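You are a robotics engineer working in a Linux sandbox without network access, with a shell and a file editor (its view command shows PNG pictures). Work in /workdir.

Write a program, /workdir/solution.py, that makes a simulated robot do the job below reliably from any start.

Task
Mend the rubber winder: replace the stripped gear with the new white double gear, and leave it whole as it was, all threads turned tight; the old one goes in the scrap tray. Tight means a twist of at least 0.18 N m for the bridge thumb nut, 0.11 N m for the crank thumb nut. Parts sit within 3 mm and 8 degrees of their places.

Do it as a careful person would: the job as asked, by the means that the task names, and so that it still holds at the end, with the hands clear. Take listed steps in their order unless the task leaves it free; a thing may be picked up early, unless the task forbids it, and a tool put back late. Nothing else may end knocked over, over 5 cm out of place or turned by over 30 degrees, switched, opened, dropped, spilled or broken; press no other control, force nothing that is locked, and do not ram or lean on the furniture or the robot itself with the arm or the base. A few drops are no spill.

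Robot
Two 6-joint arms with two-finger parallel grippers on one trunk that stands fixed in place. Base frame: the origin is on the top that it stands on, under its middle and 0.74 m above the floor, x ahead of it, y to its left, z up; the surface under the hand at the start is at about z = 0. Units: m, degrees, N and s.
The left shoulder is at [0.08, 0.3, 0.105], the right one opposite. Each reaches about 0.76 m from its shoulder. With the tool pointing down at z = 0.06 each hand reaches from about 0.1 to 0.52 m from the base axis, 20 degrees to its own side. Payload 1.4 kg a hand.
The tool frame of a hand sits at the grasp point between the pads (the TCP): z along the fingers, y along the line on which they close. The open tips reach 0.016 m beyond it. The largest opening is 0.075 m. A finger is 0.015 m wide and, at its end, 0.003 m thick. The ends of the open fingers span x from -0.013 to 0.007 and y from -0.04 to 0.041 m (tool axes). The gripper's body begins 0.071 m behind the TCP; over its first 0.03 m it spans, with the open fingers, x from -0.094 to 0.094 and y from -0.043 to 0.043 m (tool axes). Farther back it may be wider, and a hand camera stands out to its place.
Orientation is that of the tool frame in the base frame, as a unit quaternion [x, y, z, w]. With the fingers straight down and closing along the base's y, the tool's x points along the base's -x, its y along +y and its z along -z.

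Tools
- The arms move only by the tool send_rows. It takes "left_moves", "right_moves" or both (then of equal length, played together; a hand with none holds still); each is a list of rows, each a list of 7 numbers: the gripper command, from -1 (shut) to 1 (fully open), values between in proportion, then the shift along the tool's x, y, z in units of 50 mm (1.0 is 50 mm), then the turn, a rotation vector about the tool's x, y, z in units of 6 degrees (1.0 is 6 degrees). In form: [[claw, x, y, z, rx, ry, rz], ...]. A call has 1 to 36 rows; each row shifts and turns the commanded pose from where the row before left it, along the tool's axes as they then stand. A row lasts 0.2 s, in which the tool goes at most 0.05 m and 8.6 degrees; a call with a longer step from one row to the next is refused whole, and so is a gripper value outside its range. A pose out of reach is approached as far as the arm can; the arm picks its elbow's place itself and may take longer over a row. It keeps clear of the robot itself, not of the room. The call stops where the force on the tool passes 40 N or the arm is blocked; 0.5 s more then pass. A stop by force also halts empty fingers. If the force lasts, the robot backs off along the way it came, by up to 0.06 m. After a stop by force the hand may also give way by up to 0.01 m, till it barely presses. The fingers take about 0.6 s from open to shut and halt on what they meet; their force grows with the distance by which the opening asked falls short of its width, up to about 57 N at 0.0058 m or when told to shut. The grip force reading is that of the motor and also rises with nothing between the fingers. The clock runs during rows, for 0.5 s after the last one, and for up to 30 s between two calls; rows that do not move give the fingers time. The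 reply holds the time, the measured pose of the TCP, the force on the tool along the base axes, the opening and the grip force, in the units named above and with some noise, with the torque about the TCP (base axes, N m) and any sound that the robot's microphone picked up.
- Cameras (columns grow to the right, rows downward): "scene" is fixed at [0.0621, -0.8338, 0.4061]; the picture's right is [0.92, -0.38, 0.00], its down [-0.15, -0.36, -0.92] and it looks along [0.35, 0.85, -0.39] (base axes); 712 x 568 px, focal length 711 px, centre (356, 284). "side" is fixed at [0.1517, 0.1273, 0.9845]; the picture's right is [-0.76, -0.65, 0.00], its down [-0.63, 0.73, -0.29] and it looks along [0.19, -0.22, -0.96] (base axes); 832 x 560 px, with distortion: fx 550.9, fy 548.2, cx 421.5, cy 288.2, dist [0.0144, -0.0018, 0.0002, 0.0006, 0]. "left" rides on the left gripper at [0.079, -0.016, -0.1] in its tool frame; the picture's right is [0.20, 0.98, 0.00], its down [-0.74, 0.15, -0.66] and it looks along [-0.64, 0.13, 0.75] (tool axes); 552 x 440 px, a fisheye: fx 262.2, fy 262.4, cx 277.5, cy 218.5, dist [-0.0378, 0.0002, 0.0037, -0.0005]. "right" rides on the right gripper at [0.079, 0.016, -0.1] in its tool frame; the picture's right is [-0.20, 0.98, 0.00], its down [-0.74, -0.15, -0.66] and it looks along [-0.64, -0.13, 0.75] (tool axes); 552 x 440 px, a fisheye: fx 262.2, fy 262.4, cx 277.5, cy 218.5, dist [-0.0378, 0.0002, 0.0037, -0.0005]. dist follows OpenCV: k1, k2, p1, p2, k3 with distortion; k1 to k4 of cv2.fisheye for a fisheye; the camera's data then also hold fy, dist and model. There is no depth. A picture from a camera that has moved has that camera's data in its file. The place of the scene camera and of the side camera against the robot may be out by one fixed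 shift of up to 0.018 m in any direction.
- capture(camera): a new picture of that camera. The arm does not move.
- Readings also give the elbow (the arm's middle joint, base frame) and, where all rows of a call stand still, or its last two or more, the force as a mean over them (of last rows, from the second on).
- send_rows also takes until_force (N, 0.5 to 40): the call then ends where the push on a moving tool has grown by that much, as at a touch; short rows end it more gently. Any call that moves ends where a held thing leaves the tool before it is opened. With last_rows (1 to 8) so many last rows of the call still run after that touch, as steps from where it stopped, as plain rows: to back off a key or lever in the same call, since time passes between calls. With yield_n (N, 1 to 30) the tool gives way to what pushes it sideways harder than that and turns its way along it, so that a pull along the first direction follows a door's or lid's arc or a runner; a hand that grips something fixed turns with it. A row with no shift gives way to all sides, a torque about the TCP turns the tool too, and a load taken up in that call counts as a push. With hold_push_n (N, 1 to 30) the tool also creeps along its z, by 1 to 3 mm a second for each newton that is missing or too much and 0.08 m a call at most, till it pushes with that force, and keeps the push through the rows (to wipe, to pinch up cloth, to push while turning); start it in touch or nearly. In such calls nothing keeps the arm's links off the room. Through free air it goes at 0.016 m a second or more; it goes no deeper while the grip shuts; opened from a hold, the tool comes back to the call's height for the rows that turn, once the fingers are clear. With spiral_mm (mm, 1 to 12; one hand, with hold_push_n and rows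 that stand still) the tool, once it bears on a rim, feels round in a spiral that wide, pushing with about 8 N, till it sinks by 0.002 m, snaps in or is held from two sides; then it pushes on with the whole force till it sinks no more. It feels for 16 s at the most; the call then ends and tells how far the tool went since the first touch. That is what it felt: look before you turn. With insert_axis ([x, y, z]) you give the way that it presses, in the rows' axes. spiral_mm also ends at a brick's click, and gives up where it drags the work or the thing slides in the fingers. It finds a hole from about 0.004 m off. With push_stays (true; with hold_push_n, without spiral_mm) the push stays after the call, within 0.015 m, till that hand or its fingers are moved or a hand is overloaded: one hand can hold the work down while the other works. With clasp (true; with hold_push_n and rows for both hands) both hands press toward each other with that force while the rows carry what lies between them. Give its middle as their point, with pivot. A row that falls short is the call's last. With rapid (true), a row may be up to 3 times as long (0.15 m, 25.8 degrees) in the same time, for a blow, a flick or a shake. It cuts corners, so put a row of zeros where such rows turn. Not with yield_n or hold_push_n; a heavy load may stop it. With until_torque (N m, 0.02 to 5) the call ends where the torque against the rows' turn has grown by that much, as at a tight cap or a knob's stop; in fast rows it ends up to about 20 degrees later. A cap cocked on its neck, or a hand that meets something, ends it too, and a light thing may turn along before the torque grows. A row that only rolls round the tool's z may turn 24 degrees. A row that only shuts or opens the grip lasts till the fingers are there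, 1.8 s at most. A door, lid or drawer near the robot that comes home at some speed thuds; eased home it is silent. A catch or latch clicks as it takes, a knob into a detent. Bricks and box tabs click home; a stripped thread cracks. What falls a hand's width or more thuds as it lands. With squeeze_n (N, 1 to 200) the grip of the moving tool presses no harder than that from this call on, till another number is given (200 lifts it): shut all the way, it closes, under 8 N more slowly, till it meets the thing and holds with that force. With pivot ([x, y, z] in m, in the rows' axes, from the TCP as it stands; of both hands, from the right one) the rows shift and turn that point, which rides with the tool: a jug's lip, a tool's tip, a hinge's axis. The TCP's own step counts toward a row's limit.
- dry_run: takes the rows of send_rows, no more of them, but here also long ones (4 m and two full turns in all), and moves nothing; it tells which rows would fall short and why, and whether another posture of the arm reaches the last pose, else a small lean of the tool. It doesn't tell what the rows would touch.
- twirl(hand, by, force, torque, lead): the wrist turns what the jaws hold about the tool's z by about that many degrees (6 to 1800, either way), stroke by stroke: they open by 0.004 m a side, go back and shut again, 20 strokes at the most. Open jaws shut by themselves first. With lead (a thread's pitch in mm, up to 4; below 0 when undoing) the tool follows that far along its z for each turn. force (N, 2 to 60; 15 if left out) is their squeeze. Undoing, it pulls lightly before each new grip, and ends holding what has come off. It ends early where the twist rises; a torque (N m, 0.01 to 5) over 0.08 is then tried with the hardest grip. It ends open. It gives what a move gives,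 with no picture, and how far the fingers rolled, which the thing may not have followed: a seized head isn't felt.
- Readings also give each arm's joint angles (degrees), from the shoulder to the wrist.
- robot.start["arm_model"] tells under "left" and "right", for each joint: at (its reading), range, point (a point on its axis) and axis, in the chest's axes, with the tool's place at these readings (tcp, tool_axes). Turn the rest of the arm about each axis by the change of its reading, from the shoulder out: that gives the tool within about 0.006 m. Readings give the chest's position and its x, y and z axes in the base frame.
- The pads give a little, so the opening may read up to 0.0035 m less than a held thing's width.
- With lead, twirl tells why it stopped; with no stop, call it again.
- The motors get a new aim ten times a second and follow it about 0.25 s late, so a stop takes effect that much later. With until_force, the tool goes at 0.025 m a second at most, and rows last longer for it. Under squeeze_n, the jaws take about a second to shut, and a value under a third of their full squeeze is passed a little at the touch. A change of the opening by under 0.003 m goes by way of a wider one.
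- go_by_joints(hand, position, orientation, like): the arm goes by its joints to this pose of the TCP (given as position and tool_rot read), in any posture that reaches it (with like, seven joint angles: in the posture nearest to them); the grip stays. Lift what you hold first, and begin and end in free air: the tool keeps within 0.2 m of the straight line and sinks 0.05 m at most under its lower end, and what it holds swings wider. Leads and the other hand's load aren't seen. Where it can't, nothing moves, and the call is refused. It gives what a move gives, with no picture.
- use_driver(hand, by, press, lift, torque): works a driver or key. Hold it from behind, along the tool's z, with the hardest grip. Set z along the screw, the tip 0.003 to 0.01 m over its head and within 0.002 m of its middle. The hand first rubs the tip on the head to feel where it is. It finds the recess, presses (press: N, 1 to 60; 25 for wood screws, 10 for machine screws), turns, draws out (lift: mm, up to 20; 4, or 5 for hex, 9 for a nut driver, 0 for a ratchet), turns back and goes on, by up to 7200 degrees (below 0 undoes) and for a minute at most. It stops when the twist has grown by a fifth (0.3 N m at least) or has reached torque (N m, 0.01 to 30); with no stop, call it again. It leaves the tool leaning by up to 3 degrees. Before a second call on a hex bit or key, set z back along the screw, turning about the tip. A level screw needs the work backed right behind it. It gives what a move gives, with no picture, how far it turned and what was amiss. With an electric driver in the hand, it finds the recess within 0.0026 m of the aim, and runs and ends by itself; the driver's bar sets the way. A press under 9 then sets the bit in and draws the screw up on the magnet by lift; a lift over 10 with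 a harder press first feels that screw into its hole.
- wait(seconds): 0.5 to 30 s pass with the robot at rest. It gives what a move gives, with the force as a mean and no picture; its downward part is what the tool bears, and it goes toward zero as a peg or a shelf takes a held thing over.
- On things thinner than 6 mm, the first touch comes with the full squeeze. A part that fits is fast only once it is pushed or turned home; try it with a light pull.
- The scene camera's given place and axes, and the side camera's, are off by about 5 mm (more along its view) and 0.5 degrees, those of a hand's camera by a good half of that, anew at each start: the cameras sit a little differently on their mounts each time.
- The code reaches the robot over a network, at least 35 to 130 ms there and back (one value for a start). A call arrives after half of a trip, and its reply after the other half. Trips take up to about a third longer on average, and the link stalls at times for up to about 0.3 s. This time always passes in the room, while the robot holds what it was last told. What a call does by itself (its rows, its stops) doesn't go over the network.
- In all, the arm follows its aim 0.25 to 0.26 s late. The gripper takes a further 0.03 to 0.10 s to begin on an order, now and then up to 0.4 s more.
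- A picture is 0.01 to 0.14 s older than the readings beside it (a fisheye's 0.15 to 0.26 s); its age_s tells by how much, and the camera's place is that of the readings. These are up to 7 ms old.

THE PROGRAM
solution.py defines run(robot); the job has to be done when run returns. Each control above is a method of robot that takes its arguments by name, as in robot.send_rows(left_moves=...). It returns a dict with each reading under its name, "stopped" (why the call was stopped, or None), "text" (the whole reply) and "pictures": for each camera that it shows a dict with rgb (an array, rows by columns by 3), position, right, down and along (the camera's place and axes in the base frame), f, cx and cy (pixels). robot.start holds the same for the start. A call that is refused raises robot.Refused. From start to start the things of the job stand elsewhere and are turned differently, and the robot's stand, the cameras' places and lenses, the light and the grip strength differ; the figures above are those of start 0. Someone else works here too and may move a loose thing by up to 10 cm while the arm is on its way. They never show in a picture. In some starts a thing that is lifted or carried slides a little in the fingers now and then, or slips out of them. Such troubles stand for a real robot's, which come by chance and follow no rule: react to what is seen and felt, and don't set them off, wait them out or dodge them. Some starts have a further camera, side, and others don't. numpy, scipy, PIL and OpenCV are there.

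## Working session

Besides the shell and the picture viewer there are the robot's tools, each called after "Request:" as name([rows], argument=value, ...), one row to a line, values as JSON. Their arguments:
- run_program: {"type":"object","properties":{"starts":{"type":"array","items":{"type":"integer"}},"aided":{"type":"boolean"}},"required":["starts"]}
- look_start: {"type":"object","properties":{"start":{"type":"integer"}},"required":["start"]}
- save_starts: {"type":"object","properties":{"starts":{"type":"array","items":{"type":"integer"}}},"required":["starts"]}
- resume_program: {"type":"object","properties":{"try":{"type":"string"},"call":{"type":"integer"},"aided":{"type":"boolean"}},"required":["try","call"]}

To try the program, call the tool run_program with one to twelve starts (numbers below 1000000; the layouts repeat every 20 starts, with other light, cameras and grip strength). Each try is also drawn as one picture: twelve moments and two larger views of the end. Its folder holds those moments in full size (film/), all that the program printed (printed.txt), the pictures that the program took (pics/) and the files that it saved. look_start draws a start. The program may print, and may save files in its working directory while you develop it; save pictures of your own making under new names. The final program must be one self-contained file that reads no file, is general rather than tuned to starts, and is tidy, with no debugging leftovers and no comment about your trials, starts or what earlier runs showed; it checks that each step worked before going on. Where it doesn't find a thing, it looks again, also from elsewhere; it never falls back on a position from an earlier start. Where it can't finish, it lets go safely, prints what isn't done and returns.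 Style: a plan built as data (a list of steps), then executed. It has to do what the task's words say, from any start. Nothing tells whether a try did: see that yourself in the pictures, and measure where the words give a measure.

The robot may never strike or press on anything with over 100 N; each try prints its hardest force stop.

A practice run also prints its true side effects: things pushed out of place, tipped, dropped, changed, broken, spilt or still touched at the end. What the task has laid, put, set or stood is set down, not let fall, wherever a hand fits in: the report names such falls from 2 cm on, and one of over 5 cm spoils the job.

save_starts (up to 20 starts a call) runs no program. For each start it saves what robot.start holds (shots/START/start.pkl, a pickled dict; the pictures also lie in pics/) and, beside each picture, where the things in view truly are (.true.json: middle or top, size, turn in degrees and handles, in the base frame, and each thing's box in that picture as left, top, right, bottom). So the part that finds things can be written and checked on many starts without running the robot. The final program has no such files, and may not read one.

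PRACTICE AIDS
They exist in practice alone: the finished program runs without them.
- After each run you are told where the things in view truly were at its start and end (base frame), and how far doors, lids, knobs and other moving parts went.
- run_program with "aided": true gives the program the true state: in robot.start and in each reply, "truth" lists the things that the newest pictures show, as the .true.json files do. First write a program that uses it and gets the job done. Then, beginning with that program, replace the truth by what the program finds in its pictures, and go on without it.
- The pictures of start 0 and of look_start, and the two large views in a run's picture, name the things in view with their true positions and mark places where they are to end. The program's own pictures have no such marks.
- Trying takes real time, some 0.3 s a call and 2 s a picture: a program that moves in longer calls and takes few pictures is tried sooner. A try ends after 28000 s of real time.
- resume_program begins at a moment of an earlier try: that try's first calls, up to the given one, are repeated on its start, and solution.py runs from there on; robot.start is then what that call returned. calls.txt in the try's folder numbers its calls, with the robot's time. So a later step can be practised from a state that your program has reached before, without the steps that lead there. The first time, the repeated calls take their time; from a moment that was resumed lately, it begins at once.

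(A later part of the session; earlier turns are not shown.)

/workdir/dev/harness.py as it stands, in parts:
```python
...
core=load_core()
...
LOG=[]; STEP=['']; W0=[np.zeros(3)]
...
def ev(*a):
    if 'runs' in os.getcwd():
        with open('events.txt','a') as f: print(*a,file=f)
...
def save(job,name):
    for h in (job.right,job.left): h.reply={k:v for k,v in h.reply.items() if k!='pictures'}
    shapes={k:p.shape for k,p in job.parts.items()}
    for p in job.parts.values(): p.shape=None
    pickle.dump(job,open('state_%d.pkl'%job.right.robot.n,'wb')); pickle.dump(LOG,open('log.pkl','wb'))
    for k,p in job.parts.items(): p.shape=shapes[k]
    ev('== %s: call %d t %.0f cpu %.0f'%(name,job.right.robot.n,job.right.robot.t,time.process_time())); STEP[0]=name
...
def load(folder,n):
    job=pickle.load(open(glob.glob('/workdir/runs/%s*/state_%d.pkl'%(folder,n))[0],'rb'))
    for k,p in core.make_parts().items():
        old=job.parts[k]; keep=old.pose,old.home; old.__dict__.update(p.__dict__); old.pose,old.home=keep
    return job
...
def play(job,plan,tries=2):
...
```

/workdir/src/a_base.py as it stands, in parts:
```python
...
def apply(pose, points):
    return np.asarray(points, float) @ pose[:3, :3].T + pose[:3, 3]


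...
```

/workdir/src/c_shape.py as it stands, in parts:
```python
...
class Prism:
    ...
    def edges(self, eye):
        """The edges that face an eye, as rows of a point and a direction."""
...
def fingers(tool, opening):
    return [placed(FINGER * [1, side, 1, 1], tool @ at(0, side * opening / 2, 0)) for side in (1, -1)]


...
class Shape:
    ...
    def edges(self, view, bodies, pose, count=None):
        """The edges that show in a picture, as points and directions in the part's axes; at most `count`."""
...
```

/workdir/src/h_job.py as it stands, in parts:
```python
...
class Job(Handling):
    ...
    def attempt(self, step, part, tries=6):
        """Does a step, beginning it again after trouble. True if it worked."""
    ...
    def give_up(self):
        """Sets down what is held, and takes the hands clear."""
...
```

```bash
cd /workdir; cat src/f_bench.py src/g_handling.py
```

```text
# ---------------------------------------------------------------- finding things

def reddish(rgb):
    red, green, blue = np.moveaxis(rgb, -1, 0)
    return (red > 1.7 * green) & (red > 1.5 * blue) & (green < 1.45 * blue + 8) & (red > 45)


def find_winder(view):
    """The grid square, as a shift, in which the red bridge and deck cover most red pixels."""
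    pixels = np.argwhere(reddish(view.rgb)[::2, ::2])[:, ::-1] * 2.0
    sight = view.rays(pixels) @ view.pose[:3, :3].T
    sight = sight[sight[:, 2] < -0.4]
    shifts = combinations(np.arange(-8, 9), np.arange(-12, 13)) * GRID_STEP
    covered = np.zeros((len(shifts), len(sight)), bool)
    for z, half_width in ((88.5, 18), (83.5, 18), (53, 31), (48, 31)):
        hits = view.pose[:2, 3] + sight[:, :2] * (z - view.pose[2, 3]) / sight[:, 2:]
        covered |= (np.abs(hits - shifts[:, None] - [0, -1]) < [half_width + 1, 91]).all(-1)
    counts = covered.sum(1)
    return shifts[counts.argmax()] if counts.max() > max(300, 0.6 * len(sight)) else None


class Bench:
    """What is known of the things on the mat, and the ways of finding them and getting round them."""
    LOOKOUTS = combinations([-90, 90], [-330, -200, -70, 70, 200, 330], [MAT_Z])
    ARM_FOOT = np.array([[x, y, 115.0] for radius in (24, 48, 72) for x, y in circle(radius)])

    def __init__(self, robot):
        self.right, self.left = Hand(robot, "right"), Hand(robot, "left")
        self.parts = make_parts()
        new_gear, crank = self.parts["new gear"], self.parts["crank"]
        new_gear.pose, new_gear.lost = at(-55, -160, MAT_Z), True
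        crank.pose = shifted(crank.home, crank.home, [0, 0, 0, -2, 0, 0])
        self.views = []

    def lying(self, *but):
        return [part for part in self.parts.values() if part not in (self.right.load, self.left.load, *but)]

    def obstacles(self, *but):
        """Points on all that stands about; a lost part counts where it was last."""
        return np.vstack([self.ARM_FOOT + self.right.foot, self.ARM_FOOT + self.left.foot]
                         + [apply(part.pose, part.shape.rims) for part in self.lying(*but)])

    def sight(self, view, part):
        """A picture with the bodies that may hide a part in it: first the fingers, then the rest."""
        others = [other for other in self.lying(part) if not other.lost and other.shape is not TRAY]
        return view, view.fingers + [body for other in others for body in other.shape.bodies(other.pose)]

    def look(self, hand):
        view = hand.look()
        if view.placed:
            self.views = self.views[-7:] + [view]
            if np.linalg.norm(hand.pose[:2, 3]) < 110:
                self.follow_winder(view)
        return view

    def travel(self, hand, goal, height):
        """Goes over all that is in the way to where lowering the shoulder by `height` leads to `goal`."""
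        start, end, obstacles, joints = hand.pose, raised(goal, height), self.obstacles(), hand.joints
        count = int(max(np.linalg.norm((end - start)[:2, 3]) / 24, abs(yaw_of(end) - yaw_of(start)) / 7,
                        abs(tilt_of(end) - tilt_of(start)) / 7, 1))
        poses = [between(start, end, k / count) for k in range(count + 1)]
        heights = []
        for pose in poses:
            near = obstacles[np.linalg.norm(obstacles[:, :2] - pose[:2, 3], axis=1) < 170 + 2 * (180 - tilt_of(pose))]
            rise = 0.0
            for _ in range(3):
                joints = hand.joints_for(raised(pose, rise), joints)
                tool = hand.pose_at(joints)
                sunk = MAT_Z + 10 - hand.load.shape.lowest(tool @ hand.grasp) if hand.load else 0.0
                rise += max(0.0, sunk, -headroom(near, hand.bodies(tool), 14))
            heights.append(pose[2, 3] + rise)
        heights = np.minimum(np.maximum.accumulate(heights), np.maximum.accumulate(heights[::-1])[::-1])
        heights = ndimage.maximum_filter1d(heights, 3)
        hand.hover(goal, height, *(raised(pose, z - pose[2, 3]) for pose, z in zip(poses, heights)))

    def peer(self, hand, place, turned=0, height=80):
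        """Takes a picture past the open jaws from about `height` above a place."""
        bearing, distance = hand.bearing(place)
        tool = at(*hand.foot[:2], place[2] + height, bearing) @ tool_at(np.clip(distance, 190, 420), 0, 0, turned)
        hand.jaw_rows(75)
        self.travel(hand, raised(tool, max(0.0, -headroom(self.obstacles(), hand.bodies(tool), 35))), 0)
        return self.look(hand)

    def match(self, view, part, pose, reach=4.0, swing=6):
        """The part's pose near the given one and at its height, or None if the picture does not show it."""
        swing *= bool(part.period) or tilt_of(pose) > 10
        spreads, reaches = [reach / 2, reach / 2, 0, 0, 0, swing / 2], [reach, reach, 0, 0, 0, swing]
        return self.judged([self.sight(view, part)], part, pose, at(*pose[:3, 3]), spreads, reaches)

    def match_on_pin(self, view, part, pose, reach=4.5):
        """Likewise for a part on its pin, whose height is in doubt."""
        pose, swing = at(*part.home[:2, 3], pose[2, 3], yaw_of(pose)), 6 * bool(part.period)
        spreads, reaches = [0.2, 0.2, 3, 1, 0.5, swing / 2], [0, 0, reach, 2 * (part.shape is CRANK), 0, swing]
        return self.judged([self.sight(view, part)], part, pose, pose, spreads, reaches)

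    def judged(self, sights, part, *how):
        """Fits the part to the sights, and gives its pose if edges and colour bear that out."""
        pose, shares = part.shape.fit(sights, *how)
        colours = [part.shape.coloured(*sight, pose) for sight in sights]
        colour = max((each for each in colours if each is not None), default=1.0)
        share = np.sort(shares)[-2:].min()
        self.right.note("match", part=part.name, at=pose, score=share, colour=colour)
        return pose if share > 0.4 and colour > 0.5 or share > 0.6 and colour > 0.15 else None

    def follow_winder(self, view):
        """The winder stands loose: where it has been pushed, all places on it move along."""
        winder = self.parts["frame"]
        pose = self.match(view, winder, winder.pose, 2.4, 1)
        if pose is not None and (np.abs(gap(winder.pose, pose)[[0, 1, 5]]) > [0.7, 1.6, 0.007]).any():
            shift, winder.pose = pose @ inverse(winder.pose), pose
            self.right.note("say", text=f"WINDER {pose[:2, 3]} {yaw_of(pose):.2f}")
            for part in self.parts.values():
                part.pose = shift @ part.pose if part.on_winder else part.pose
                part.home = shift @ part.home

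    def sightings(self, view, part):
        """Places where a picture shows edges that nothing known accounts for, each with a merit
        that grows with how much of the part's colour is there."""
        eye, known = view.pose[:3, 3], np.zeros(view.rgb.shape[:2], np.uint8)
        for other in [each for each in self.lying() if not each.lost] + [Part("mat", MAT)]:
            points = apply(other.pose, other.shape.edges(*self.sight(view, other), other.pose)[0])
            known[tuple(np.round(view.project(points)).astype(int).T[::-1])] = 1
        strange = (np.linalg.norm(view.slopes, axis=(0, 3)) > 0.022) & (cv2.dilate(known, np.ones((7, 7))) == 0)
        cell, lift = 2.0, min(part.shape.middle[2], 12)
        xs, ys = np.arange(-220, 240, cell), np.arange(-480, 460, cell)
        points = combinations(xs, ys, [MAT_Z + lift])
        seen = view.inside(view.project(points)) & (np.linalg.norm(points - eye, axis=1) < 2.0 * eye[2])
        seen[seen] = in_sight(points[seen], eye, view.fingers, 3.0)
        pixels, size = view.project(points).reshape(len(xs), len(ys), 2), min(part.shape.radius, 40) / cell
        seen = seen.reshape(len(xs), len(ys))
        edges = ndimage.gaussian_filter(view.sample(strange.astype(np.float32), pixels) * seen, 0.7 * size)
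        colour = part.shape.colour(view.colours(pixels) / view.grey) * seen * 1.0
        colour = ndimage.gaussian_filter(colour, 0.5 * size) - ndimage.gaussian_filter(colour, 1.5 * size)
        merits = np.sqrt(edges) * (0.15 + np.maximum(colour, 0))
        found = []
        for index in np.flatnonzero((merits > 0.03) & (merits == ndimage.maximum_filter(merits, int(size) + 3))):
            way = points[index] - eye
            spans = [span(eye, way, faces, 0) for faces in self.sight(view, part)[1][2:]]
            first = min([enters for enters, leaves in spans if 0 < enters < leaves] + [1 - lift / way[2]])
            found.append((merits.flat[index], eye + way * (first + lift / way[2])))
        return found

    def inspect(self, hand, part, guess):
        """Looks at a place from three sides, and gives the part's pose there, however it lies, or None."""
        part.pose = at(*guess - part.shape.middle)
        views = [self.peer(hand, guess, turned) for turned in (60, 0, -60)]
        sights = [self.sight(view, part) for view in views if view.placed]
        return self.locate(sights, part, guess) if len(sights) > 1 else None

    def locate(self, sights, part, guess):
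        shape, fits, anyhow = part.shape, [], [2, 2, 2, 6, 6, 6]
        for pose in shape.tumble(sights, guess):
            pose = shape.fit(sights, pose, pose @ at(*shape.middle), anyhow)[0]
            if part.rock > 5:
                pose = shape.fit(sights, pose, pose, [1, 1, 1, 2, 2, 90], [0, 0, 0, 0, 0, 90])[0]
            fits.append(shape.fit(sights, pose, pose @ at(*shape.middle), anyhow, [1.6, 1.6, 1.6, 0, 0, 0]))
        pose = max(fits, key=lambda fit: fit[1].sum())[0]
        if shape in (SPACER, BRIDGE) and tilt_of(pose) > 90:
            pose = shifted(pose, pose @ at(*shape.middle), [0, 0, 0, 0, 180, 0])
        if tilt_of(pose) < 5 and abs(pose[2, 3] - MAT_Z) < 3:
            pose, anyhow = at(*pose[:2, 3], MAT_Z, yaw_of(pose)), [2, 2, 0, 0, 0, 3]
        pose = self.judged(sights, part, pose, pose @ at(*shape.middle), anyhow)
        if pose is None or shape.lowest(pose) < -3:
            return None
        middle = apply(pose, shape.middle)
        taken = any(np.linalg.norm(other.middle - middle) < 7 for other in self.lying(part) if other.holds and not other.lost)
        return None if taken else pose

    def seek(self, hand, part):
        """Looks for a part from one place after another, beginning where it was last."""
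        last, part.lost, tried = part.pose, True, []
        near = np.r_[part.middle[:2], MAT_Z]
        on_pin = part.first and np.linalg.norm((last - part.home)[:2, 3]) < 25
        found = [(1.0, apply(raised(part.home, 8), part.shape.middle))] if on_pin else []
        lookouts = [place for place in self.LOOKOUTS if hand.bearing(place)[1] < 560]
        for place in [near] + sorted(lookouts, key=lambda place: np.linalg.norm(place - near)):
            for turned in (-50, 50):
                found += self.sightings(self.peer(hand, place, turned, 130), part)
            for _ in range(2):
                found = [each for each in found if all(np.linalg.norm(each[1] - other) > 16 for other in tried)]
                if found:
                    tried.append(max(found, key=lambda each: each[0] / (200 + np.linalg.norm(each[1] - near)))[1])
                    self.right.note("say", text=f"INSPECT {part.name} {tried[-1]} of {[(round(m, 2), *p.round()) for m, p in sorted(found, key=lambda e: -e[0])[:4]]}".replace("np.float64", ""))
                    pose = self.inspect(hand, part, tried[-1])
                    if pose is not None:
                        part.pose, part.lost, self.views = pose, False, []
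                        return
        raise Trouble(f"the {part.name} is not to be found")

    def take_stock(self, hand):
        """Seeks each loose part that the last pictures should have shown in its place but did not."""
        for part in self.lying():
            if part.holds and not part.on_winder and not part.lost:
                views = [view for view in self.views if np.linalg.norm(view.pose[:3, 3] - part.middle) < 270
                         and view.shows(apply(part.pose, part.shape.flesh), self.sight(view, part)[1]).mean() > 0.7]
                if views and all(self.match(view, part, part.pose) is None for view in views[-2:]):
                    self.right.note("say", text=f"MISSING {part.name}")
                    self.seek(hand, part)


# ---------------------------------------------------------------- handling things

class Handling(Bench):
    """Picking up, setting down and sliding onto pins."""
    HOVER = 16

    def __init__(self, robot):
        super().__init__(robot)
        self.reserved = []

    def grip_for(self, hand, part):
        """The handiest grip that the arm reaches and that touches nothing, with the part's width there."""
        bearing, obstacles = hand.bearing(part.middle)[0], self.obstacles(part)
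        grip = part.grip((part.heading or bearing) - yaw_of(part.pose))
        if part.on_winder and abs(wrap(yaw_of(part.pose @ grip) - bearing)) < 110:
            return grip, part.width
        own = apply(part.pose, part.shape.rims)
        for margin in (4, 1):
            for grip, (_, width, depth) in part.grips(bearing):
                tool = part.pose @ grip
                if tilt_of(tool) > 124 and abs(tool[2, 1]) < 0.21:
                    lifted = part.tool_for(grip, width)
                    bodies = gripper(lifted, width + PLAY)
                    if ((lifted - tool)[2, 3] < depth + 1 and headroom(own, bodies, 0.3) > 0
                            and hand.reaches(lifted) and headroom(obstacles, bodies, margin) > 0):
                        return grip, width
        raise Trouble(f"the {part.name} cannot be gripped where it lies")

    def reach_for(self, hand, part, grip, width):
        """Brings the open jaws round a part."""
        hand.width = width
        hand.jaw_rows(width + PLAY)
        self.travel(hand, part.tool_for(grip, width), self.HOVER)
        for _ in range(4):
            view = self.look(hand)
            pose = self.match(view, part, part.pose, *((1.6, 3 * max(2, part.rock)) if part.on_winder else ()))
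            if pose is None:
                part.lost = True
                raise Trouble(f"the {part.name} is not where it was")
            part.pose = pose
            if hand.line_up(part.tool_for(grip, width), FINGERTIP, self.HOVER, 1.2):
                break
        hand.lower(part.tool_for(grip, width), FINGERTIP, 0.7)

    def close_on(self, hand, part):
        hand.grip()
        if not -4.5 < hand.opening - hand.width < 2.5:
            part.lost = True
            raise Trouble(f"the jaws missed the {part.name}")
        view, across = hand.look(), hand.pose[:3, 1]
        pose = at(*across * (across @ (hand.pose - part.pose)[:3, 3])) @ part.pose
        part.pose, shares = part.shape.fit([self.sight(view, part)], pose, at(*pose[:3, 3], yaw_of(hand.pose)),
                                           [0.7, 0.3, 0, 0.5, 0.7, 2 * bool(part.period)], [1.6, 0, 0, 0, 0, 0])
        hand.note("match", part=part.name, at=part.pose, score=shares[0], colour=None)
        hand.load, hand.grasp = part, inverse(hand.pose) @ part.pose

    def check_grasp(self, hand):
        """Looks at the held part, and follows it if it has slid or swung between the pads."""
        part, view = hand.load, hand.look()
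        how = [(view, view.fingers)], hand.held, at(*apply(hand.pose, [0, 0, 8]), yaw_of(hand.pose))
        part.pose, (best,) = part.shape.fit(*how, [0.2, 0.2, 0, 0.3, 0.4, 0.5 * bool(part.period)])
        kept, kept_share = part.pose, best
        for reaches, enough in (([5, 0, 10, 0, 6, 0], 0.88), ([2.4, 0, 2.4, 0, 35, 0], 0.55)):
            if best < enough:
                pose, (share,) = part.shape.fit(*how, [1.5, 0.3, 2, 0.7, 5, bool(part.period)], reaches)
                if share > max(best + 0.1, 0.35):
                    part.pose, best = pose, share
        hand.note("grasp", part=part.name, was=hand.held, kept=kept, slid=part.pose, scores=(kept_share, best))
        hand.grasp = inverse(hand.pose) @ part.pose
        return view

    def lift(self, hand):
        part, start = hand.load, hand.pose
        clear = part.first + 4 if part.on_winder else part.pose[2, 3] + 16
        for extra in (5, 12, 20):
            hand.go(raised(start, max(0, clear - (start @ hand.grasp)[2, 3]) + extra), step=6)
            self.check_grasp(hand)
            if part.pose[2, 3] > clear:
                return
        raise Trouble(f"the {part.name} does not come free")

    def fetch(self, hand, part):
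        """Ends with the part in the usual grip, clear of what it stood on. One that has gone astray
        is sought, and one that has fallen over is first stood up."""
        for _ in range(5):
            if hand.load is not part:
                if part.lost:
                    self.seek(hand, part)
                self.reach_for(hand, part, *self.grip_for(hand, part))
                self.close_on(hand, part)
            self.lift(hand)
            if hand.width == part.width and part.is_usual(inverse(hand.grasp)):
                return
            self.stand_up(hand)
        raise Trouble(f"the {part.name} cannot be stood up")

    def stand_up(self, hand):
        """Sets the held part on the mat as nearly upright as the hand can lean."""
        part, tool = hand.load, inverse(hand.grasp)
        axis = np.cross(tool[:3, 2], -UP)
        for lean in range(60, 0, -5):
            excess = np.radians(max(0, 180 - tilt_of(tool) - lean))
            attitude = frame(turn(axis * excess / (np.linalg.norm(axis) + 1e-9)), [0, 0, 0])
            if underside(attitude @ tool, hand.opening) > min(part.shape.lowest(attitude), tool[2, 3] - TIP) - 2:
                break
        hand.note("say", text=f"STAND UP lean {lean} rel {180 - tilt_of(tool):.0f} left {tilt_of(attitude):.0f}")
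        self.set_down(hand, self.free_spot(hand, part, hand.grasp, attitude))

    def free_spot(self, hand, part, grasp, attitude=np.eye(4), other_hands=()):
        """The nearest place on the mat where the part can be set down and picked up again."""
        obstacles = np.vstack([self.obstacles(part), *self.reserved])
        places = [place for place in sorted(MAT_POINTS, key=lambda place: np.linalg.norm(place[:2] - hand.pose[:2, 3]))
                  if all(200 < each.bearing(place)[1] < 400 for each in (hand, *other_hands))]
        for margin, turned, place in product((24, 12), (0, 45, -45, 90, -90), places):
            bearing = hand.bearing(place)[0]
            pose = at(*place, bearing + turned - yaw_of(attitude @ inverse(grasp))) @ attitude
            pose = raised(pose, MAT_Z - part.shape.lowest(pose))
            rims, tool = apply(pose, part.shape.rims), pose @ inverse(grasp)
            if (abs(wrap(part.heading + yaw_of(pose) - bearing, part.period or 1)) < 100
                    and rims[:, 0].min() > -135 and np.abs(rims[:, 1]).max() < 420
                    and headroom(obstacles, part.shape.bodies(pose), margin) > 0
                    and headroom(obstacles, gripper(tool, hand.width + PLAY), 12) > 0 and hand.reaches(tool)):
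                return pose
        raise Trouble(f"there is no room for the {part.name}")

    def turned_for(self, hand, pose, yaw, period=0):
        """The pose turned about its z, by whole periods, to bring the holding tool nearest to `yaw`."""
        turned = wrap(yaw - yaw_of(pose @ inverse(hand.grasp)))
        return pose @ at(0, 0, 0, turned - wrap(turned, period) if period else turned)

    def let_go(self, hand):
        """Opens the jaws, lifts them off and looks at how the part stands."""
        hand.load.pose, hand.load, self.views = hand.held, None, []
        hand.grip(hand.width + 12)
        hand.go(raised(hand.pose, self.HOVER + 6), step=6)
        return self.look(hand)

    def set_down(self, hand, pose):
        """Lowers the held part till it bears, and lets go. If it does not stay so, it counts as lost."""
        part = hand.load
        self.travel(hand, pose @ inverse(hand.grasp), 26)
        self.check_grasp(hand)
        goal, point = pose @ inverse(hand.grasp), apply(hand.grasp, part.shape.middle)
        goal = raised(goal, max(0.0, MAT_Z - underside(goal, hand.opening)))
        hand.line_up(goal, point, 26, 3, 4)
        hand.lower(goal, point, 4)
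        hand.note("seat", part=part.name, off=gap(pose, hand.held))
        if (apply(hand.pose, point) - apply(goal, point))[2] > 5.5:
            self.reserved.append(apply(pose, part.shape.rims))
            raise Trouble(f"something is in the way of the {part.name}")
        view = self.let_go(hand)
        found = self.match(view, part, at(*part.pose[:2, 3], pose[2, 3], yaw_of(part.pose))) if tilt_of(pose) < 20 else None
        part.pose, part.lost = (part.pose, True) if found is None else (found, False)

    def work_down(self, hand, aim, height, radii):
        """Stirs the held part round `aim`, in one circle after another, till it is below `height`."""
        for radius in radii:
            hand.note("probe", part=hand.load.name, off=gap(aim, hand.held))
            if hand.held[2, 3] < height:
                break
            hand.stir(aim, radius, hand.load.rock)
        return hand.held[2, 3] < height

    def thread(self, hand, seat, first, snug):
        """Brings the held part over a pin that ends at the height `first` and fits closely from `snug`
        on, and slides it down to the pose `seat`."""
        part = hand.load
        entry, height = raised(seat, snug - seat[2, 3]), first - snug + 9
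        self.travel(hand, entry @ inverse(hand.grasp), height)
        for _ in range(5):
            self.check_grasp(hand)
            goal, point = entry @ inverse(hand.grasp), hand.grasp[:3, 3]
            if hand.line_up(goal, point, height, 0.55, 0.5 if part.shape is BRIDGE else 1.5):
                break
        hand.lower(goal, point, 7)
        self.check_grasp(hand)
        if self.work_down(hand, raised(entry, -7), snug - 3, (0.7, 1.2, 0.7, 1.8, 2.4, 3.0)):
            hand.go(raised(seat, -2) @ inverse(hand.grasp), step=4)
            self.work_down(hand, raised(seat, -3), seat[2, 3] + 2, (0.5, 0.5, 1.0))
        view = self.check_grasp(hand)
        if part.pose[2, 3] > snug - 3:
            self.follow_winder(view)
            raise Trouble(f"the {part.name} does not go onto its pin")
```

```bash
cd /workdir; cat src/h_job.py
```

```text
# ---------------------------------------------------------------- the job

class Job(Handling):
    """The steps of the plan. Each one raises Trouble unless it has seen or felt that it worked,
    and may then be begun again."""
    THREAD = 6.0

    def __init__(self, robot):
        super().__init__(robot)
        self.trestles = None

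    def survey(self, part):
        """Finds the winder on the mat's grid, where the camera sits on the hand, and a loose part."""
        hand = self.right
        if not hand.fixes:
            self.find_origin(hand)
            self.set_mount(hand, ((-60, -200), (20, -250), (60, -170)))
        self.seek(hand, part)

    def find_origin(self, hand):
        hand.go(tool_at(*hand.pose[:2, 3], 190))
        for place in ((255, -200), (230, -120), (250, -280), (300, -200)):
            hand.go(tool_at(*place, 190, 0, 8))
            view = hand.picture()
            view.pose = view.fit_to_mat(at(-330, 170, 0) @ view.pose, inverse(hand.mount)[:3, 3])
            shift = None if view.pose is None else find_winder(view)
            if shift is not None:
                pose = at(*-shift, 0) @ view.pose
                hand.base = at(*(pose @ inverse(hand.mount) - hand.pose)[:2, 3], 0)
                hand.fixes.append((hand.joints, pose))
                hand.calibrate()
                self.left.base = hand.base
                return
        raise Trouble("the winder is not to be seen")

    def set_mount(self, hand, places):
        shifts = []
        for place in places:
            self.travel(hand, tool_at(*place, 90, hand.bearing(np.array(place))[0]), 0)
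            shifts.append(fit_mount(hand.look(), hand.mount, hand.opening)[0][:3, 3])
        hand.mount = frame(hand.mount[:3, :3], np.median(shifts, 0))
        hand.calibrate()

    def put_aside(self, hand, pose):
        part = hand.load
        self.set_down(hand, pose)
        if part.lost:
            raise Trouble(f"the {part.name} does not stand as it was put")

    def park(self, part):
        """Sets a part on the mat; the old gear where the left hand reaches it too."""
        hand = self.right
        self.fetch(hand, part)
        other_hands = [self.left] if part.name == "old gear" else []
        self.put_aside(hand, self.free_spot(hand, part, hand.grasp, other_hands=other_hands))

    def trestle_for(self, nut):
        """The place on the mat where a bridge nut is to carry one end of the bridge."""
        if self.trestles is None:
            bridge = self.parts["bridge"]
            self.trestles = self.free_spot(self.right, bridge, inverse(bridge.grip(0)))
            self.reserved.append(apply(raised(self.trestles, 14), BRIDGE.rims))
        return self.trestles @ at(0, 50 * np.sign(nut.home[1, 3]), 0)

    def make_trestle(self, nut):
        hand = self.right
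        self.fetch(hand, nut)
        spot = self.trestle_for(nut)
        self.put_aside(hand, self.turned_for(hand, spot, hand.bearing(spot[:3, 3])[0]))

    def park_on_trestles(self, part):
        """Lays the thin bridge on its nuts, where the jaws get a good hold of it again."""
        hand, nuts = self.right, [self.parts["left nut"], self.parts["right nut"]]
        for nut in nuts:
            if hand.load is not part and np.linalg.norm((nut.pose - self.trestle_for(nut))[:3, 3]) > 10:
                self.make_trestle(nut)
        self.fetch(hand, part)
        left, right = (nut.pose[:3, 3] for nut in nuts)
        self.put_aside(hand, at(*(left + right) / 2 + 14 * UP, np.degrees(np.arctan2(*(left - right)[:2] * [-1, 1]))))

    def park_on_peg(self, part):
        """Sets the crank, which cannot stand alone, on its rest."""
        hand, rest = self.right, at(-30, 170, MAT_Z)
        self.fetch(hand, part)
        self.thread(hand, rest, 21, 21)
        found = self.match(self.let_go(hand), part, rest, 3.2)
        if found is None:
            part.lost = True
            raise Trouble(f"the {part.name} is not on its rest")
        part.pose = found

    def put_on(self, part):
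        """Slides a part down its pin to its place; a nut, to where its thread begins."""
        hand, gear = self.right, self.parts["drive gear"]
        if part.shape is CRANK and hand.load is None:
            found = self.match(self.peer(hand, gear.middle, 0, 90), gear, gear.pose, 0.8, 24)
            gear.pose = gear.pose if found is None else found
        self.fetch(hand, part)
        seat = self.turned_for(hand, part.home, part.heading or hand.bearing(part.home[:3, 3])[0], part.period)
        seat = raised(seat, self.THREAD if part.twist else 0)
        key = wrap(yaw_of(gear.pose) - yaw_of(seat), 90) if part.shape is CRANK else 0
        self.thread(hand, seat @ at(0, 0, 0, key), part.first, part.snug)
        if abs(key) > 2:
            hand.go(seat @ inverse(hand.grasp), step=4)
        view = self.let_go(hand)
        found = self.match_on_pin(view, part, raised(part.pose, (seat - part.pose)[2, 3]))
        if found is None or found[2, 3] > seat[2, 3] + 2:
            part.lost = True
            raise Trouble(f"the {part.name} does not sit in its place")
        part.pose = raised(found, (seat - found)[2, 3])

    def scrap(self, part):
        """The left hand lays a part in the tray."""
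        hand, tray = self.left, self.parts["tray"]
        if not hand.fixes:
            self.withdraw(self.right)
            hand.go(tool_at(*hand.pose[:2, 3], 170), tool_at(-20, 330, 170, hand.bearing(np.array([-20, 330]))[0], 8))
            hand.look()
            self.set_mount(hand, ((-60, 400), (40, 380), (40, 250)))
        if hand.load is None:
            self.find_tray(hand, self.peer(hand, tray.middle, 0, 130))
        self.fetch(hand, part)
        self.put_aside(hand, self.turned_for(hand, raised(tray.pose, 4), hand.bearing(tray.middle)[0]))
        self.find_tray(hand, self.peer(hand, tray.middle, 0, 130))
        if (np.abs(apply(inverse(tray.pose) @ part.pose, part.shape.rims)) > [46, 61, 30]).any():
            raise Trouble(f"the {part.name} is not in the tray")

    def find_tray(self, hand, view):
        tray = self.parts["tray"]
        found = self.match(view, tray, tray.pose, 6, 6)
        if found is None:
            self.seek(hand, tray)
        else:
            tray.pose = found

    def withdraw(self, hand):
        """Takes a hand clear of the work, to its own side."""
        place = hand.foot + at(0, 0, 0, 20 if hand is self.left else -20)[:3, 0] * 260
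        self.travel(hand, tool_at(*place[:2], 150), 0)

    def stand_clear(self, _):
        for hand in (self.right, self.left):
            self.withdraw(hand)

    # ------------------------------------------------------------ nuts

    def sweep(self, hand, nut):
        """The widest range of yaws through which the open jaws can turn round a nut."""
        obstacles = self.obstacles(nut)
        obstacles = obstacles[obstacles[:, 2] > nut.home[2, 3] + 19]
        yaws = hand.bearing(nut.home[:3, 3])[0] + around(105, 5)
        runs = ndimage.label([headroom(obstacles, gripper(at(*nut.home[:3, 3]) @ nut.grip(yaw), nut.width + 11), 2) > 0
                              for yaw in yaws])[0]
        yaws = yaws[runs == np.bincount(runs)[1:].argmax() + 1]
        return yaws[0], yaws[-1]

    def surround(self, hand, nut, yaw):
        self.reach_for(hand, nut, nut.grip(yaw - yaw_of(nut.pose)), nut.width)

    def swing_back(self, hand, nut, yaw):
        """Swings the open jaws round a nut to a yaw, and gives the tool's place for gripping it."""
        place = (nut.pose @ nut.grip(0))[:3, 3] + 1.5 * UP
        hand.send(hand.jaw_rows(nut.width + 11) + hand.swing_rows(place, yaw_of(hand.pose), yaw), rapid=True)
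        return place

    def spin(self, hand, nut, start, end, turns, squeezes):
        """Turns a nut in strokes from one yaw to the other. `squeezes` are how much narrower than the nut
        the jaws are set in the first stroke and in the others."""
        rise = (end - start) / 360
        for count in range(max(1, int(np.ceil(turns / abs(rise))))):
            place = self.swing_back(hand, nut, start)
            hand.send(hand.jaw_rows(nut.width - squeezes[count > 0]) + hand.swing_rows(place + rise * UP, start, end), rapid=True)
            nut.pose = raised(nut.pose, np.clip(rise, -self.height_of(nut), self.THREAD - self.height_of(nut)))
            hand.note("say", text=f"stroke {count} twist {hand.twist:.3f} gf {hand.reply['right_grip_force']}")
            if count % 3 == 0:
                hand.look()

    @staticmethod
    def height_of(nut):
        return (nut.pose - nut.home)[2, 3]

    def unscrew(self, nut):
        """Ends with the nut off its thread, in the hand."""
        hand = self.right
        if nut.lost:
            self.seek(hand, nut)
        if hand.load or not nut.on_winder:
            return
        low, high = self.sweep(hand, nut)
        self.surround(hand, nut, low)
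        turns = self.THREAD + 0.2 - self.height_of(nut)
        for _ in range(8):
            self.spin(hand, nut, low, high, turns, (5, 2.8))
            hand.grip(nut.width + PLAY)
            self.surround(hand, nut, (low + high) / 2)
            self.close_on(hand, nut)
            start = hand.pose
            hand.go(raised(start, 9), step=4)
            if hand.pose[2, 3] > start[2, 3] + 4:
                return
            hand.load, turns = None, 0.5
        raise Trouble(f"the {nut.name} does not come off")

    def screw(self, nut):
        """Runs a nut down with a light grip, then turns it on in small steps till the twist is reached."""
        hand = self.right
        if nut.lost:
            self.seek(hand, nut)
        if hand.load or not nut.on_winder:
            self.put_on(nut)
        low, high = self.sweep(hand, nut)
        self.surround(hand, nut, high)
        self.spin(hand, nut, high, low, self.height_of(nut), (2.5, 2.5))
        for _ in range(3):
            place, yaw, twist = self.swing_back(hand, nut, high), high, 0.0
            hand.grip(None, 100 * nut.twist)
            while yaw > low + 5 and twist < nut.twist:
                step = min(yaw - low, 3 if twist > 0.13 else 8)
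                hand.send(hand.swing_rows(place, yaw, yaw - step, 30))
                yaw, twist = yaw - step, -hand.twist
                hand.note("say", text=f"tighten {yaw:.0f} {yaw_of(hand.pose):.1f} twist {hand.twist:.3f} gf {hand.reply['right_grip_force']}")
            hand.grip(nut.width + 12, 200)
            if twist >= nut.twist:
                break
        hand.go(raised(hand.pose, self.HOVER + 6), step=6)
        found = self.match_on_pin(self.look(hand), nut, raised(nut.home, 2.5))
        if found is None or twist < nut.twist or (found - nut.home)[2, 3] > 2:
            nut.pose, nut.lost = (nut.pose, True) if found is None else (found, False)
            raise Trouble(f"the {nut.name} is not down and tight")

    # ------------------------------------------------------------ when things go wrong

    def attempt(self, step, part, tries=6):
        """Does a step, beginning it again after trouble. True if it worked."""
        hand = self.left if step is Job.scrap else self.right
        for _ in range(tries):
            try:
                if hand.fixes and hand.load is None:
                    self.take_stock(self.right if step is not Job.scrap else hand)
                step(self, part)
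                return True
            except (Trouble, hand.robot.Refused) as trouble:
                print(f"Trouble: {trouble}.")
                hand.note("say", text=f"TROUBLE {trouble}")
                hand.aim = hand.reported
                if hand.load is None:
                    with suppress(Trouble):
                        hand.grip(max(hand.opening, hand.width + PLAY), 200)
        return False

    def give_up(self):
        """Sets down what is held, and takes the hands clear."""
        for hand in (self.right, self.left):
            if hand.load:
                with suppress(Trouble):
                    self.lift(hand)
                    self.stand_up(hand)
            with suppress(Trouble):
                if hand.load:
                    self.let_go(hand)
                if hand.fixes:
                    self.withdraw(hand)


PLAN = [
    (Job.survey, "new gear"),
    (Job.unscrew, "crank nut"), (Job.park, "crank nut"),
    (Job.park_on_peg, "crank"),
    (Job.unscrew, "left nut"), (Job.make_trestle, "left nut"),
    (Job.unscrew, "right nut"), (Job.make_trestle, "right nut"),
    (Job.park_on_trestles, "bridge"),
    (Job.park, "spacer"),
    (Job.park, "drive gear"),
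    (Job.park, "old gear"),
    (Job.put_on, "new gear"),
    (Job.put_on, "drive gear"),
    (Job.put_on, "spacer"),
    (Job.put_on, "bridge"),
    (Job.put_on, "right nut"), (Job.screw, "right nut"),
    (Job.put_on, "left nut"), (Job.screw, "left nut"),
    (Job.put_on, "crank"),
    (Job.put_on, "crank nut"), (Job.screw, "crank nut"),
    (Job.scrap, "old gear"),
    (Job.stand_clear, "frame"),
]


def run(robot):
    job = Job(robot)
    for index, (step, name) in enumerate(PLAN):
        if not job.attempt(step, job.parts[name]):
            job.give_up()
            print("Not done:", "; ".join(f"{step.__name__.replace('_', ' ')}: {name}" for step, name in PLAN[index:]))
            return
    print("The winder is mended, and the stripped gear is in the scrap tray.")
```

```bash
cd /workdir; cat dev/harness.py dev/data.py dev/ov.py dev/lg.py dev/mont.py; ls dev; cat solution.py | head -30
```

```text
"""practice harness: counts calls, logs, pickles the job between steps"""
import pickle,os,sys,glob,types,numpy as np,time,traceback
np.set_printoptions(precision=2,suppress=True,linewidth=200)
def load_core():
    m=types.ModuleType('core'); sys.modules['core']=m
    src=''.join(open(f).read() for f in sorted(glob.glob('/workdir/src/[a-z]_*.py')))
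    open('core_used.py','w').write(src) if 'runs' in os.getcwd() else None
    exec(compile(src,'core_used.py','exec'),m.__dict__); return m
core=load_core()
class Proxy:
    def __init__(s,robot,n=0): s._r=robot; s.n=n; s.start=robot.start; s.Refused=robot.Refused; s.t=0; s.truth=None; s.npic=0
    def __getattr__(s,k):
        if k.startswith('_'): raise AttributeError(k)
        f=getattr(s._r,k)
        def g(**kw):
            s.n+=1; r=f(**kw); s.t=r.get('t',s.t)
            if 'truth' in r: s.truth=r['truth']
            if k=='capture': s.pic=list(r['pictures'].values())[0]
            txt=r.get('text','')
            if r.get('stopped') or any(w in txt for w in('hear','ound','thud','click','crack')): ev('%d SAYS %s | %s'%(s.n,r.get('stopped'),[l for l in txt.split('\n') if any(w in l for w in('hear','ound','thud','click','crack'))]))
            return r
        return g
    def __getstate__(s): return dict(n=s.n,t=s.t)
LOG=[]; STEP=['']; W0=[np.zeros(3)]
TN={'crank nut':'crank thumb nut','left nut':'bridge thumb nut','right nut':'bridge thumb nut','crank':'crank','bridge':'gear bridge','spacer':'spacer collar','drive gear':'drive gear','old gear':'stripped gear','new gear':'white double gear','tray':'scrap tray'}
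def ev(*a):
    if 'runs' in os.getcwd():
        with open('events.txt','a') as f: print(*a,file=f)
def f1(v): return '['+' '.join('%.1f'%x for x in v)+']'
def brief(P): return '%s y%.1f t%.1f'%(f1(P[:3,3]),core.yaw_of(P),core.tilt_of(P))
def true_of(truth,name,near):
    c=[t for t in truth or [] if t['name']==TN[name] and 'centre' in t]
    if not c: return 'T?'
    t=min(c,key=lambda t:np.linalg.norm(np.array(t['centre'])*1e3+W0[0]-near)); p=np.array(t['centre'])*1e3+W0[0]
    if name=='crank': a=np.radians(t['yaw']+90); p[:2]-=25.5*np.array([-np.sin(a),np.cos(a)])
    return 'T[%.0f %.0f %.1f] y%.0f t%d'%(p[0],p[1],p[2]-t['size'][2]*500,core.wrap(t['yaw']+90),t['tilt'])
D6=np.array([1,1,1,57.3,57.3,57.3])
def note(self,kind,**d):
    d.update(kind=kind,side=self.side,n=self.robot.n,t=self.robot.t,joints=self.joints,pose=self.pose,aim=self.aim,opening=self.opening,mount=self.mount,base=self.base,offsets=self.offsets,step=STEP[0],claw=self.claw,load=self.load and self.load.name,grasp=self.grasp,twist=self.twist)
    r=self.reply; d['F']=r.get(self.side+'_wrist_force'); d['Tq']=r.get(self.side+'_wrist_torque'); d['gf']=r.get(self.side+'_grip_force'); d['reported']=self.reported
    n=self.robot.n; truth=getattr(self.robot,'truth',None)
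    if 'view' in d:
        d.pop('view'); d['pic']={k:v for k,v in self.robot.pic.items() if k!='rgb'}; d['truth']=truth
        if JOB: d['poses']={k:p.pose for k,p in JOB[0].parts.items()}
        if d['fit'] is None: ev(n,'NO GRID',brief(self.pose))
        else:
            c=core.gap(self.pose,d['fit']@core.inverse(self.mount))*D6
            if np.abs(c).max()>3.5: ev(n,'big correction',f1(c))
    elif kind=='match': ev(n,'match',d['part'],brief(d['at']),'s%.2f c%s'%(d['score'],d['colour'] and round(d['colour'],2)),true_of(truth,d['part'],d['at'][:3,3]))
    elif kind=='grasp':
        g=core.inverse(d['was'])@d['slid']
        ev(n,'grasp',d['part'],brief(d['kept']),'s%.2f/%.2f'%d['scores'],'slid',f1(core.gap(d['was'],d['slid'])*D6),'op%.1f'%self.opening,true_of(truth,d['part'],d['kept'][:3,3]))
    elif kind in('probe','seat'): ev(n,kind,d['part'],f1(d['off']*D6),'F',d['F'])
    elif kind=='miss': ev(n,'   miss',f1(d['miss'][:2]),'%.1f'%np.degrees(d['miss'][5]),''.join('%d'%o for o in d['off']))
    elif kind=='say': ev(n,d['text'])
    LOG.append(d)
core.Hand.note=note; JOB=[]
def save(job,name):
    for h in (job.right,job.left): h.reply={k:v for k,v in h.reply.items() if k!='pictures'}
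    shapes={k:p.shape for k,p in job.parts.items()}
    for p in job.parts.values(): p.shape=None
    pickle.dump(job,open('state_%d.pkl'%job.right.robot.n,'wb')); pickle.dump(LOG,open('log.pkl','wb'))
    for k,p in job.parts.items(): p.shape=shapes[k]
    ev('== %s: call %d t %.0f cpu %.0f'%(name,job.right.robot.n,job.right.robot.t,time.process_time())); STEP[0]=name
def origin(robot):
    c=[t['centre'] for t in robot.start.get('truth',[]) if t['name']=='winder frame']
    if c: W0[0]=-np.array([c[0][0],c[0][1],0])*1e3
def begin(robot):
    origin(robot); JOB[:]=[core.Job(Proxy(robot))]; return JOB[0]
def load(folder,n):
    job=pickle.load(open(glob.glob('/workdir/runs/%s*/state_%d.pkl'%(folder,n))[0],'rb'))
    for k,p in core.make_parts().items():
        old=job.parts[k]; keep=old.pose,old.home; old.__dict__.update(p.__dict__); old.pose,old.home=keep
    return job
def resume(robot,folder,n):
    job=load(folder,n); p=Proxy(robot,n); origin(robot)
    job.right.robot=job.left.robot=p; JOB[:]=[job]
    for h in (job.right,job.left): h.take(robot.start) if h.side+'_position' in robot.start else 0
    return job
def err(h,G):
    return core.gap(G,h.pose)*D6
def start_no(): return int(os.getcwd().split('start')[-1])
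def play(job,plan,tries=2):
    for step,name in plan:
        for k in range(tries):
            try:
                (getattr(job,step) if isinstance(step,str) else lambda p:step(job,p))(job.parts.get(name)); break
            except core.Trouble as e: ev(job.right.robot.n,'TROUBLE',e); print(job.right.robot.n,step,name,e)
            except Exception: save(job,'crash'); raise
        else: save(job,'gave up'); return False
        save(job,'%s %s'%(getattr(step,'__name__',step),name))
    print('done',job.right.robot.t); return True
from harness import *
from core import *
from mont import montage
import json
def looks(run):
    d=glob.glob('/workdir/runs/%s'%(run if run.endswith('/') else run+'*'))[0]
    L=[e for e in pickle.load(open(d+'/log.pkl','rb')) if e['kind']=='look']
    fs=sorted(glob.glob(d+'/pics/*_right.json')+glob.glob(d+'/pics/*_left.json'),key=lambda f:int(f.split('/')[-1].split('_')[0]))
    js=[json.load(open(f)) for f in fs]; i=0
    for e in L:
        for k in range(i,len(fs)):
            if np.allclose(js[k]['position'],e['pic']['position'],atol=1e-6): e['file']=fs[k][:-5]+'.png'; i=k+1; break
    return L
def view_of(e):
    v=View(dict(e['pic'],rgb=cv2.imread(e['file'])[...,::-1])); v.pose=e['fit'] if e['fit'] is not None else e['pose']@e['mount']
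    v.tool=v.pose@inverse(e['mount']); v.opening=e['opening']; return v
def rectify(v,centre,size,px,mode='top'):
    """ortho picture of plane z through centre (x up, y left), or a pinhole zoom (mode 'zoom')"""
    g=(np.arange(px)+.5)/px*size-size/2; a,b=np.meshgrid(g,g); c=np.array(centre,float)
    if mode=='top': ex,ey=np.array([0,-1.,0]),np.array([-1.,0,0])
    else:
        d=c-v.pose[:3,3]; d/=np.linalg.norm(d); ex=np.cross(d,UP); ex/=np.linalg.norm(ex); ey=np.cross(d,ex)
    P=c+a[...,None]*ex+b[...,None]*ey
    im=cv2.remap(v.rgb,v.project(P).astype(np.float32),None,cv2.INTER_CUBIC)
    def to(Q):
        o=v.pose[:3,3]; n=np.cross(ex,ey); t=((c-o)@n)/((Q-o)@n); H=o+(Q-o)*t[:,None]-c
        return (np.c_[H@ex,H@ey]+size/2)/size*px-.5
    return np.clip(im,0,255).astype(np.uint8),to
def gamma(im,g=0.65): return (255*(im/255.)**g).astype(np.uint8)
def ticks(im,size,step=5):
    px=im.shape[0]; im=np.ascontiguousarray(im)
    for k in np.arange(-(size//2//step),size//2//step+1):
        p=int(round((k*step+size/2)/size*px)); l=8 if k%2==0 else 4
        cv2.line(im,(p,px//2-l//2),(p,px//2+l//2),(0,255,255),1); cv2.line(im,(px//2-l//2,p),(px//2+l//2,p),(0,255,255),1)
    return im
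def overlay(v,shape,pose,bodies,size,px=500,g=0.65,centre=None,mode='zoom'):
    c=apply(pose,[0,0,shape.height/2]) if centre is None else apply(pose,centre)
    im,to=rectify(v,c,size,px,mode); im=np.ascontiguousarray(gamma(im,g))
    P,_=shape.edges(v,pose,bodies)
    for p in to(apply(pose,P)): cv2.circle(im,(int(p[0]*4),int(p[1]*4)),4,(0,255,0),-1,cv2.LINE_AA,2)
    return im
FLAT=np.diag([3,3,0,0,0,0.1])[[0,1,5]]
ALL=np.diag([3,3,3,.1,.1,.1])
def six(P): return np.r_[P[:3,3],np.degrees(turn_vector(P[:3,:3]))]
from data import *
# ov.py run n[:name] ... : overlay the estimate at these calls
run=sys.argv[1]; d=glob.glob('/workdir/runs/%s'%run)[0]
L=pickle.load(open(d+'/log.pkl','rb')); K={e['n']:e for e in looks(run+'/')}; parts=make_parts(); ims=[];lab=[]
for a in sys.argv[2:]:
    n=int(a.split(':')[0]); e=K[n]; v=view_of(e); m=[x for x in L if x['n']==n and x['kind'] in('match','grasp')]
    name=a.split(':')[1].replace('_',' ') if ':' in a else m[0]['part']; S=parts[name].shape
    m=[x for x in m if x['part']==name]
    P=(m[0]['at'] if 'at' in m[0] else m[0]['kept']) if m else e['poses'][name]
    ims.append(overlay(v,S,P,fingers(v.tool,v.opening),max(50,2.3*S.radius if S is not CRANK else 110),400,centre=(0,25,25) if S is CRANK else None)); lab.append(a)
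montage(ims,4 if len(ims)>3 else len(ims),'/workdir/pics/m1.png',lab)
import sys
from harness import *
from core import *
L=pickle.load(open(glob.glob('/workdir/runs/%s*/log.pkl'%sys.argv[1])[0],'rb')); a,b=int(sys.argv[2]),int(sys.argv[3])
s=pickle.load(open('/workdir/shots/0/start.pkl','rb')); ch={k:Chain(s,k) for k in('left','right')}
last=None
for e in L:
    if not a<=e['n']<=b: continue
    if e['kind']=='look':
        print(e['n'],'look',e['pose'][:3,3],'corr',None if e['fit'] is None else gap(e['pose'],e['fit']@inverse(e['mount']))*[1,1,1,57.3,57.3,57.3])
    elif e['kind']=='send':
        lag=np.degrees(ch[e['side']].solve(e['aim'],e['joints'])-e['joints'])
        print(e['n'],'  q',np.degrees(e['joints']),'lag',lag,'F',e['F'],'T',e['Tq'],round(e['opening'],1))
    elif e['kind']=='drive': print('      short',np.degrees(e['path'][-1]-e['joints']),'sense',e['sense'].astype(int),'sag',np.degrees(e['sag']))
    elif e['kind']=='miss': print('      miss',e['miss'][:2])
import sys,pickle,cv2,numpy as np
def montage(ims,cols,path,labels=None,scale=1):
    h,w=ims[0].shape[:2]; rows=-(-len(ims)//cols); W=np.zeros((rows*h,cols*w,3),np.uint8)
    for i,im in enumerate(ims):
        im=np.ascontiguousarray(im)
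        if labels: cv2.putText(im,str(labels[i]),(4,16),0,0.55,(0,255,0),1,cv2.LINE_AA)
        W[i//cols*h:i//cols*h+h,i%cols*w:i%cols*w+w]=im
    if scale!=1: W=cv2.resize(W,None,fx=scale,fy=scale,interpolation=cv2.INTER_AREA if scale<1 else cv2.INTER_CUBIC)
    cv2.imwrite(path,W[...,::-1])
S3.pkl
S6_0.pkl
S6_3.pkl
S6_6.pkl
__pycache__
data.py
edge.py
explore.py
harness.py
kin.py
lg.py
m1.py
m2.py
m3.py
mont.py
mot.py
orth.py
ov.py
plot.py
rings.py
show.py
slides.py
t1.py
t10.py
t11.py
t12.py
t13.py
t14.py
t15.py
t16.py
t17.py
t18.py
t19.py
t2.py
t20.py
t21.py
t22.py
t23.py
t24.py
t25.py
t26.py
t27.py
t28.py
t3.py
t4.py
t5.py
t6.py
t7.py
t8.py
t9.py
tg.py
views1.py
vis.py
import sys; sys.path.insert(0,'/workdir/dev')
from harness import *
from core import *
import re
def run(robot):
    h=Hand(robot,'right'); out=[]
    def dry(goal):
        mid=at(60,-300,0,20)@tool_at(280,0,130); rows=[]; a=h.reported
        for g in (mid,goal):
            w=gap(a,g); rows.append([0.0,*map(float,np.r_[w[:3]@a[:3,:3]/50,np.degrees(w[3:]@a[:3,:3])/6])]); a=g
        r=robot.dry_run(right_moves=rows); return r
    for z in (28,130):
      for lean in (0,12,-10):
        for yo in (0,30,60,90,-45,-90):
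            line=''
            for rad in (100,120,140,160,180,200):
                r=dry(at(60,-300,0,20)@tool_at(rad,0,z,yo,lean)); out.append((z,lean,yo,rad,r['text']))
    pickle.dump(out,open('dry.pkl','wb')); print(out[0],out[5],r.keys())
```

```bash
cd /workdir; python - <<'E'
import re
s=open('dev/harness.py').read()
s=s.replace("'tray':'scrap tray'}","'tray':'scrap tray','frame':'winder frame','pegs':'-'}")
s=s.replace("""    pickle.dump(job,open('state_%d.pkl'%job.right.robot.n,'wb')); pickle.dump(LOG,open('log.pkl','wb'))
""","""    views,job.views=job.views,[]
    pickle.dump(job,open('state_%d.pkl'%job.right.robot.n,'wb')); pickle.dump(LOG,open('log.pkl','wb')); job.views=views
""")
s=s[:s.index('def play(job')]+'''def play(job,plan=None):
    for step,name in plan or core.PLAN:
        STEP[0]='%s %s'%(step.__name__,name)
        try: ok=job.attempt(step,job.parts[name])
        except Exception: ev('CRASH',traceback.format_exc()); save(job,'crash'); raise
        if not ok:
            save(job,'gave up '+STEP[0]); print('GAVE UP',STEP[0],job.right.robot.t); job.give_up(); return False
        save(job,STEP[0])
    print('done',job.right.robot.t,'cpu',round(time.process_time())); return True
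'''
s=s.replace("d['poses']={k:p.pose for k,p in JOB[0].parts.items()}","d['poses']={k:p.pose for k,p in JOB[0].parts.items()}; d['lost']=[k for k,p in JOB[0].parts.items() if p.lost]")
s=s.replace("    elif kind=='match': ev(","    elif kind=='match' and (d['part']!='frame' or d['score']<0.4): ev(")
open('dev/harness.py','w').write(s)
s=open('dev/data.py').read()
s=s.replace("v.opening=e['opening']; return v","v.opening=e['opening']; v.fingers=fingers(v.tool,v.opening); v.placed=e['fit'] is not None; return v")
s=s.replace("c=apply(pose,[0,0,shape.height/2])","c=apply(pose,shape.middle)").replace("shape.edges(v,pose,bodies)","shape.edges(v,bodies,pose)")
open('dev/data.py','w').write(s)
E
python - <<'E'
import pickle,json,glob
s=pickle.load(open('/workdir/shots/0/start.pkl','rb')); print([k for k in s])
f=sorted(glob.glob('/workdir/shots/0/pics/*')); print(f)
t=json.load(open([x for x in f if 'scene.true' in x][0])); print(t if isinstance(t,dict) and len(str(t))<100 else [(x['name'],x.get('centre'),x.get('yaw')) for x in (t if isinstance(t,list) else t['things'])])
E
```

```text
['stopped', 'text', 't', 'left_position', 'left_tool_rot', 'left_wrist_force', 'left_wrist_torque', 'left_opening', 'left_grip_force', 'left_joint angles', 'left_elbow', 'right_position', 'right_tool_rot', 'right_wrist_force', 'right_wrist_torque', 'right_opening', 'right_grip_force', 'right_joint angles', 'right_elbow', 'chest position', 'chest axes', 'pictures', 'arm_model']
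['/workdir/shots/0/pics/000_left.json', '/workdir/shots/0/pics/000_left.png', '/workdir/shots/0/pics/000_left.true.json', '/workdir/shots/0/pics/000_right.json', '/workdir/shots/0/pics/000_right.png', '/workdir/shots/0/pics/000_right.true.json', '/workdir/shots/0/pics/000_scene.json', '/workdir/shots/0/pics/000_scene.png', '/workdir/shots/0/pics/000_scene.true.json', '/workdir/shots/0/pics/000_side.json', '/workdir/shots/0/pics/000_side.png', '/workdir/shots/0/pics/000_side.true.json']
[('pinion', [0.355, -0.12, 0.068], -90.0), ('white double gear', [0.273, -0.405, 0.019], 171.0), ('drive gear', [0.355, -0.2, 0.082], -90.0), ('gear bridge', [0.355, -0.171, 0.086], -90.0), ('crank', [0.355, -0.174, 0.115], -90.0), ('bridge thumb nut', [0.355, -0.094, 0.096], -90.0), ('bridge thumb nut', [0.355, -0.248, 0.096], -90.0), ('crank thumb nut', [0.355, -0.2, 0.123], -90.0), ('stripped gear', [0.355, -0.16, 0.063], -90.0), ('scrap tray', None, -90.0), ('winder frame', [0.355, -0.17, 0.071], -90.0), ('winder board', [0.395, -0.17, 0.014], -90.0), ('scrap tray', [0.325, 0.16, 0.022], -90.0), ('winder leaflet', [0.685, -0.17, 0.133], -90.0), ('ring weight', [0.335, -0.71, 0.01], -90.0), ('ring weight', [0.27, -0.71, 0.01], -90.0)]
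```

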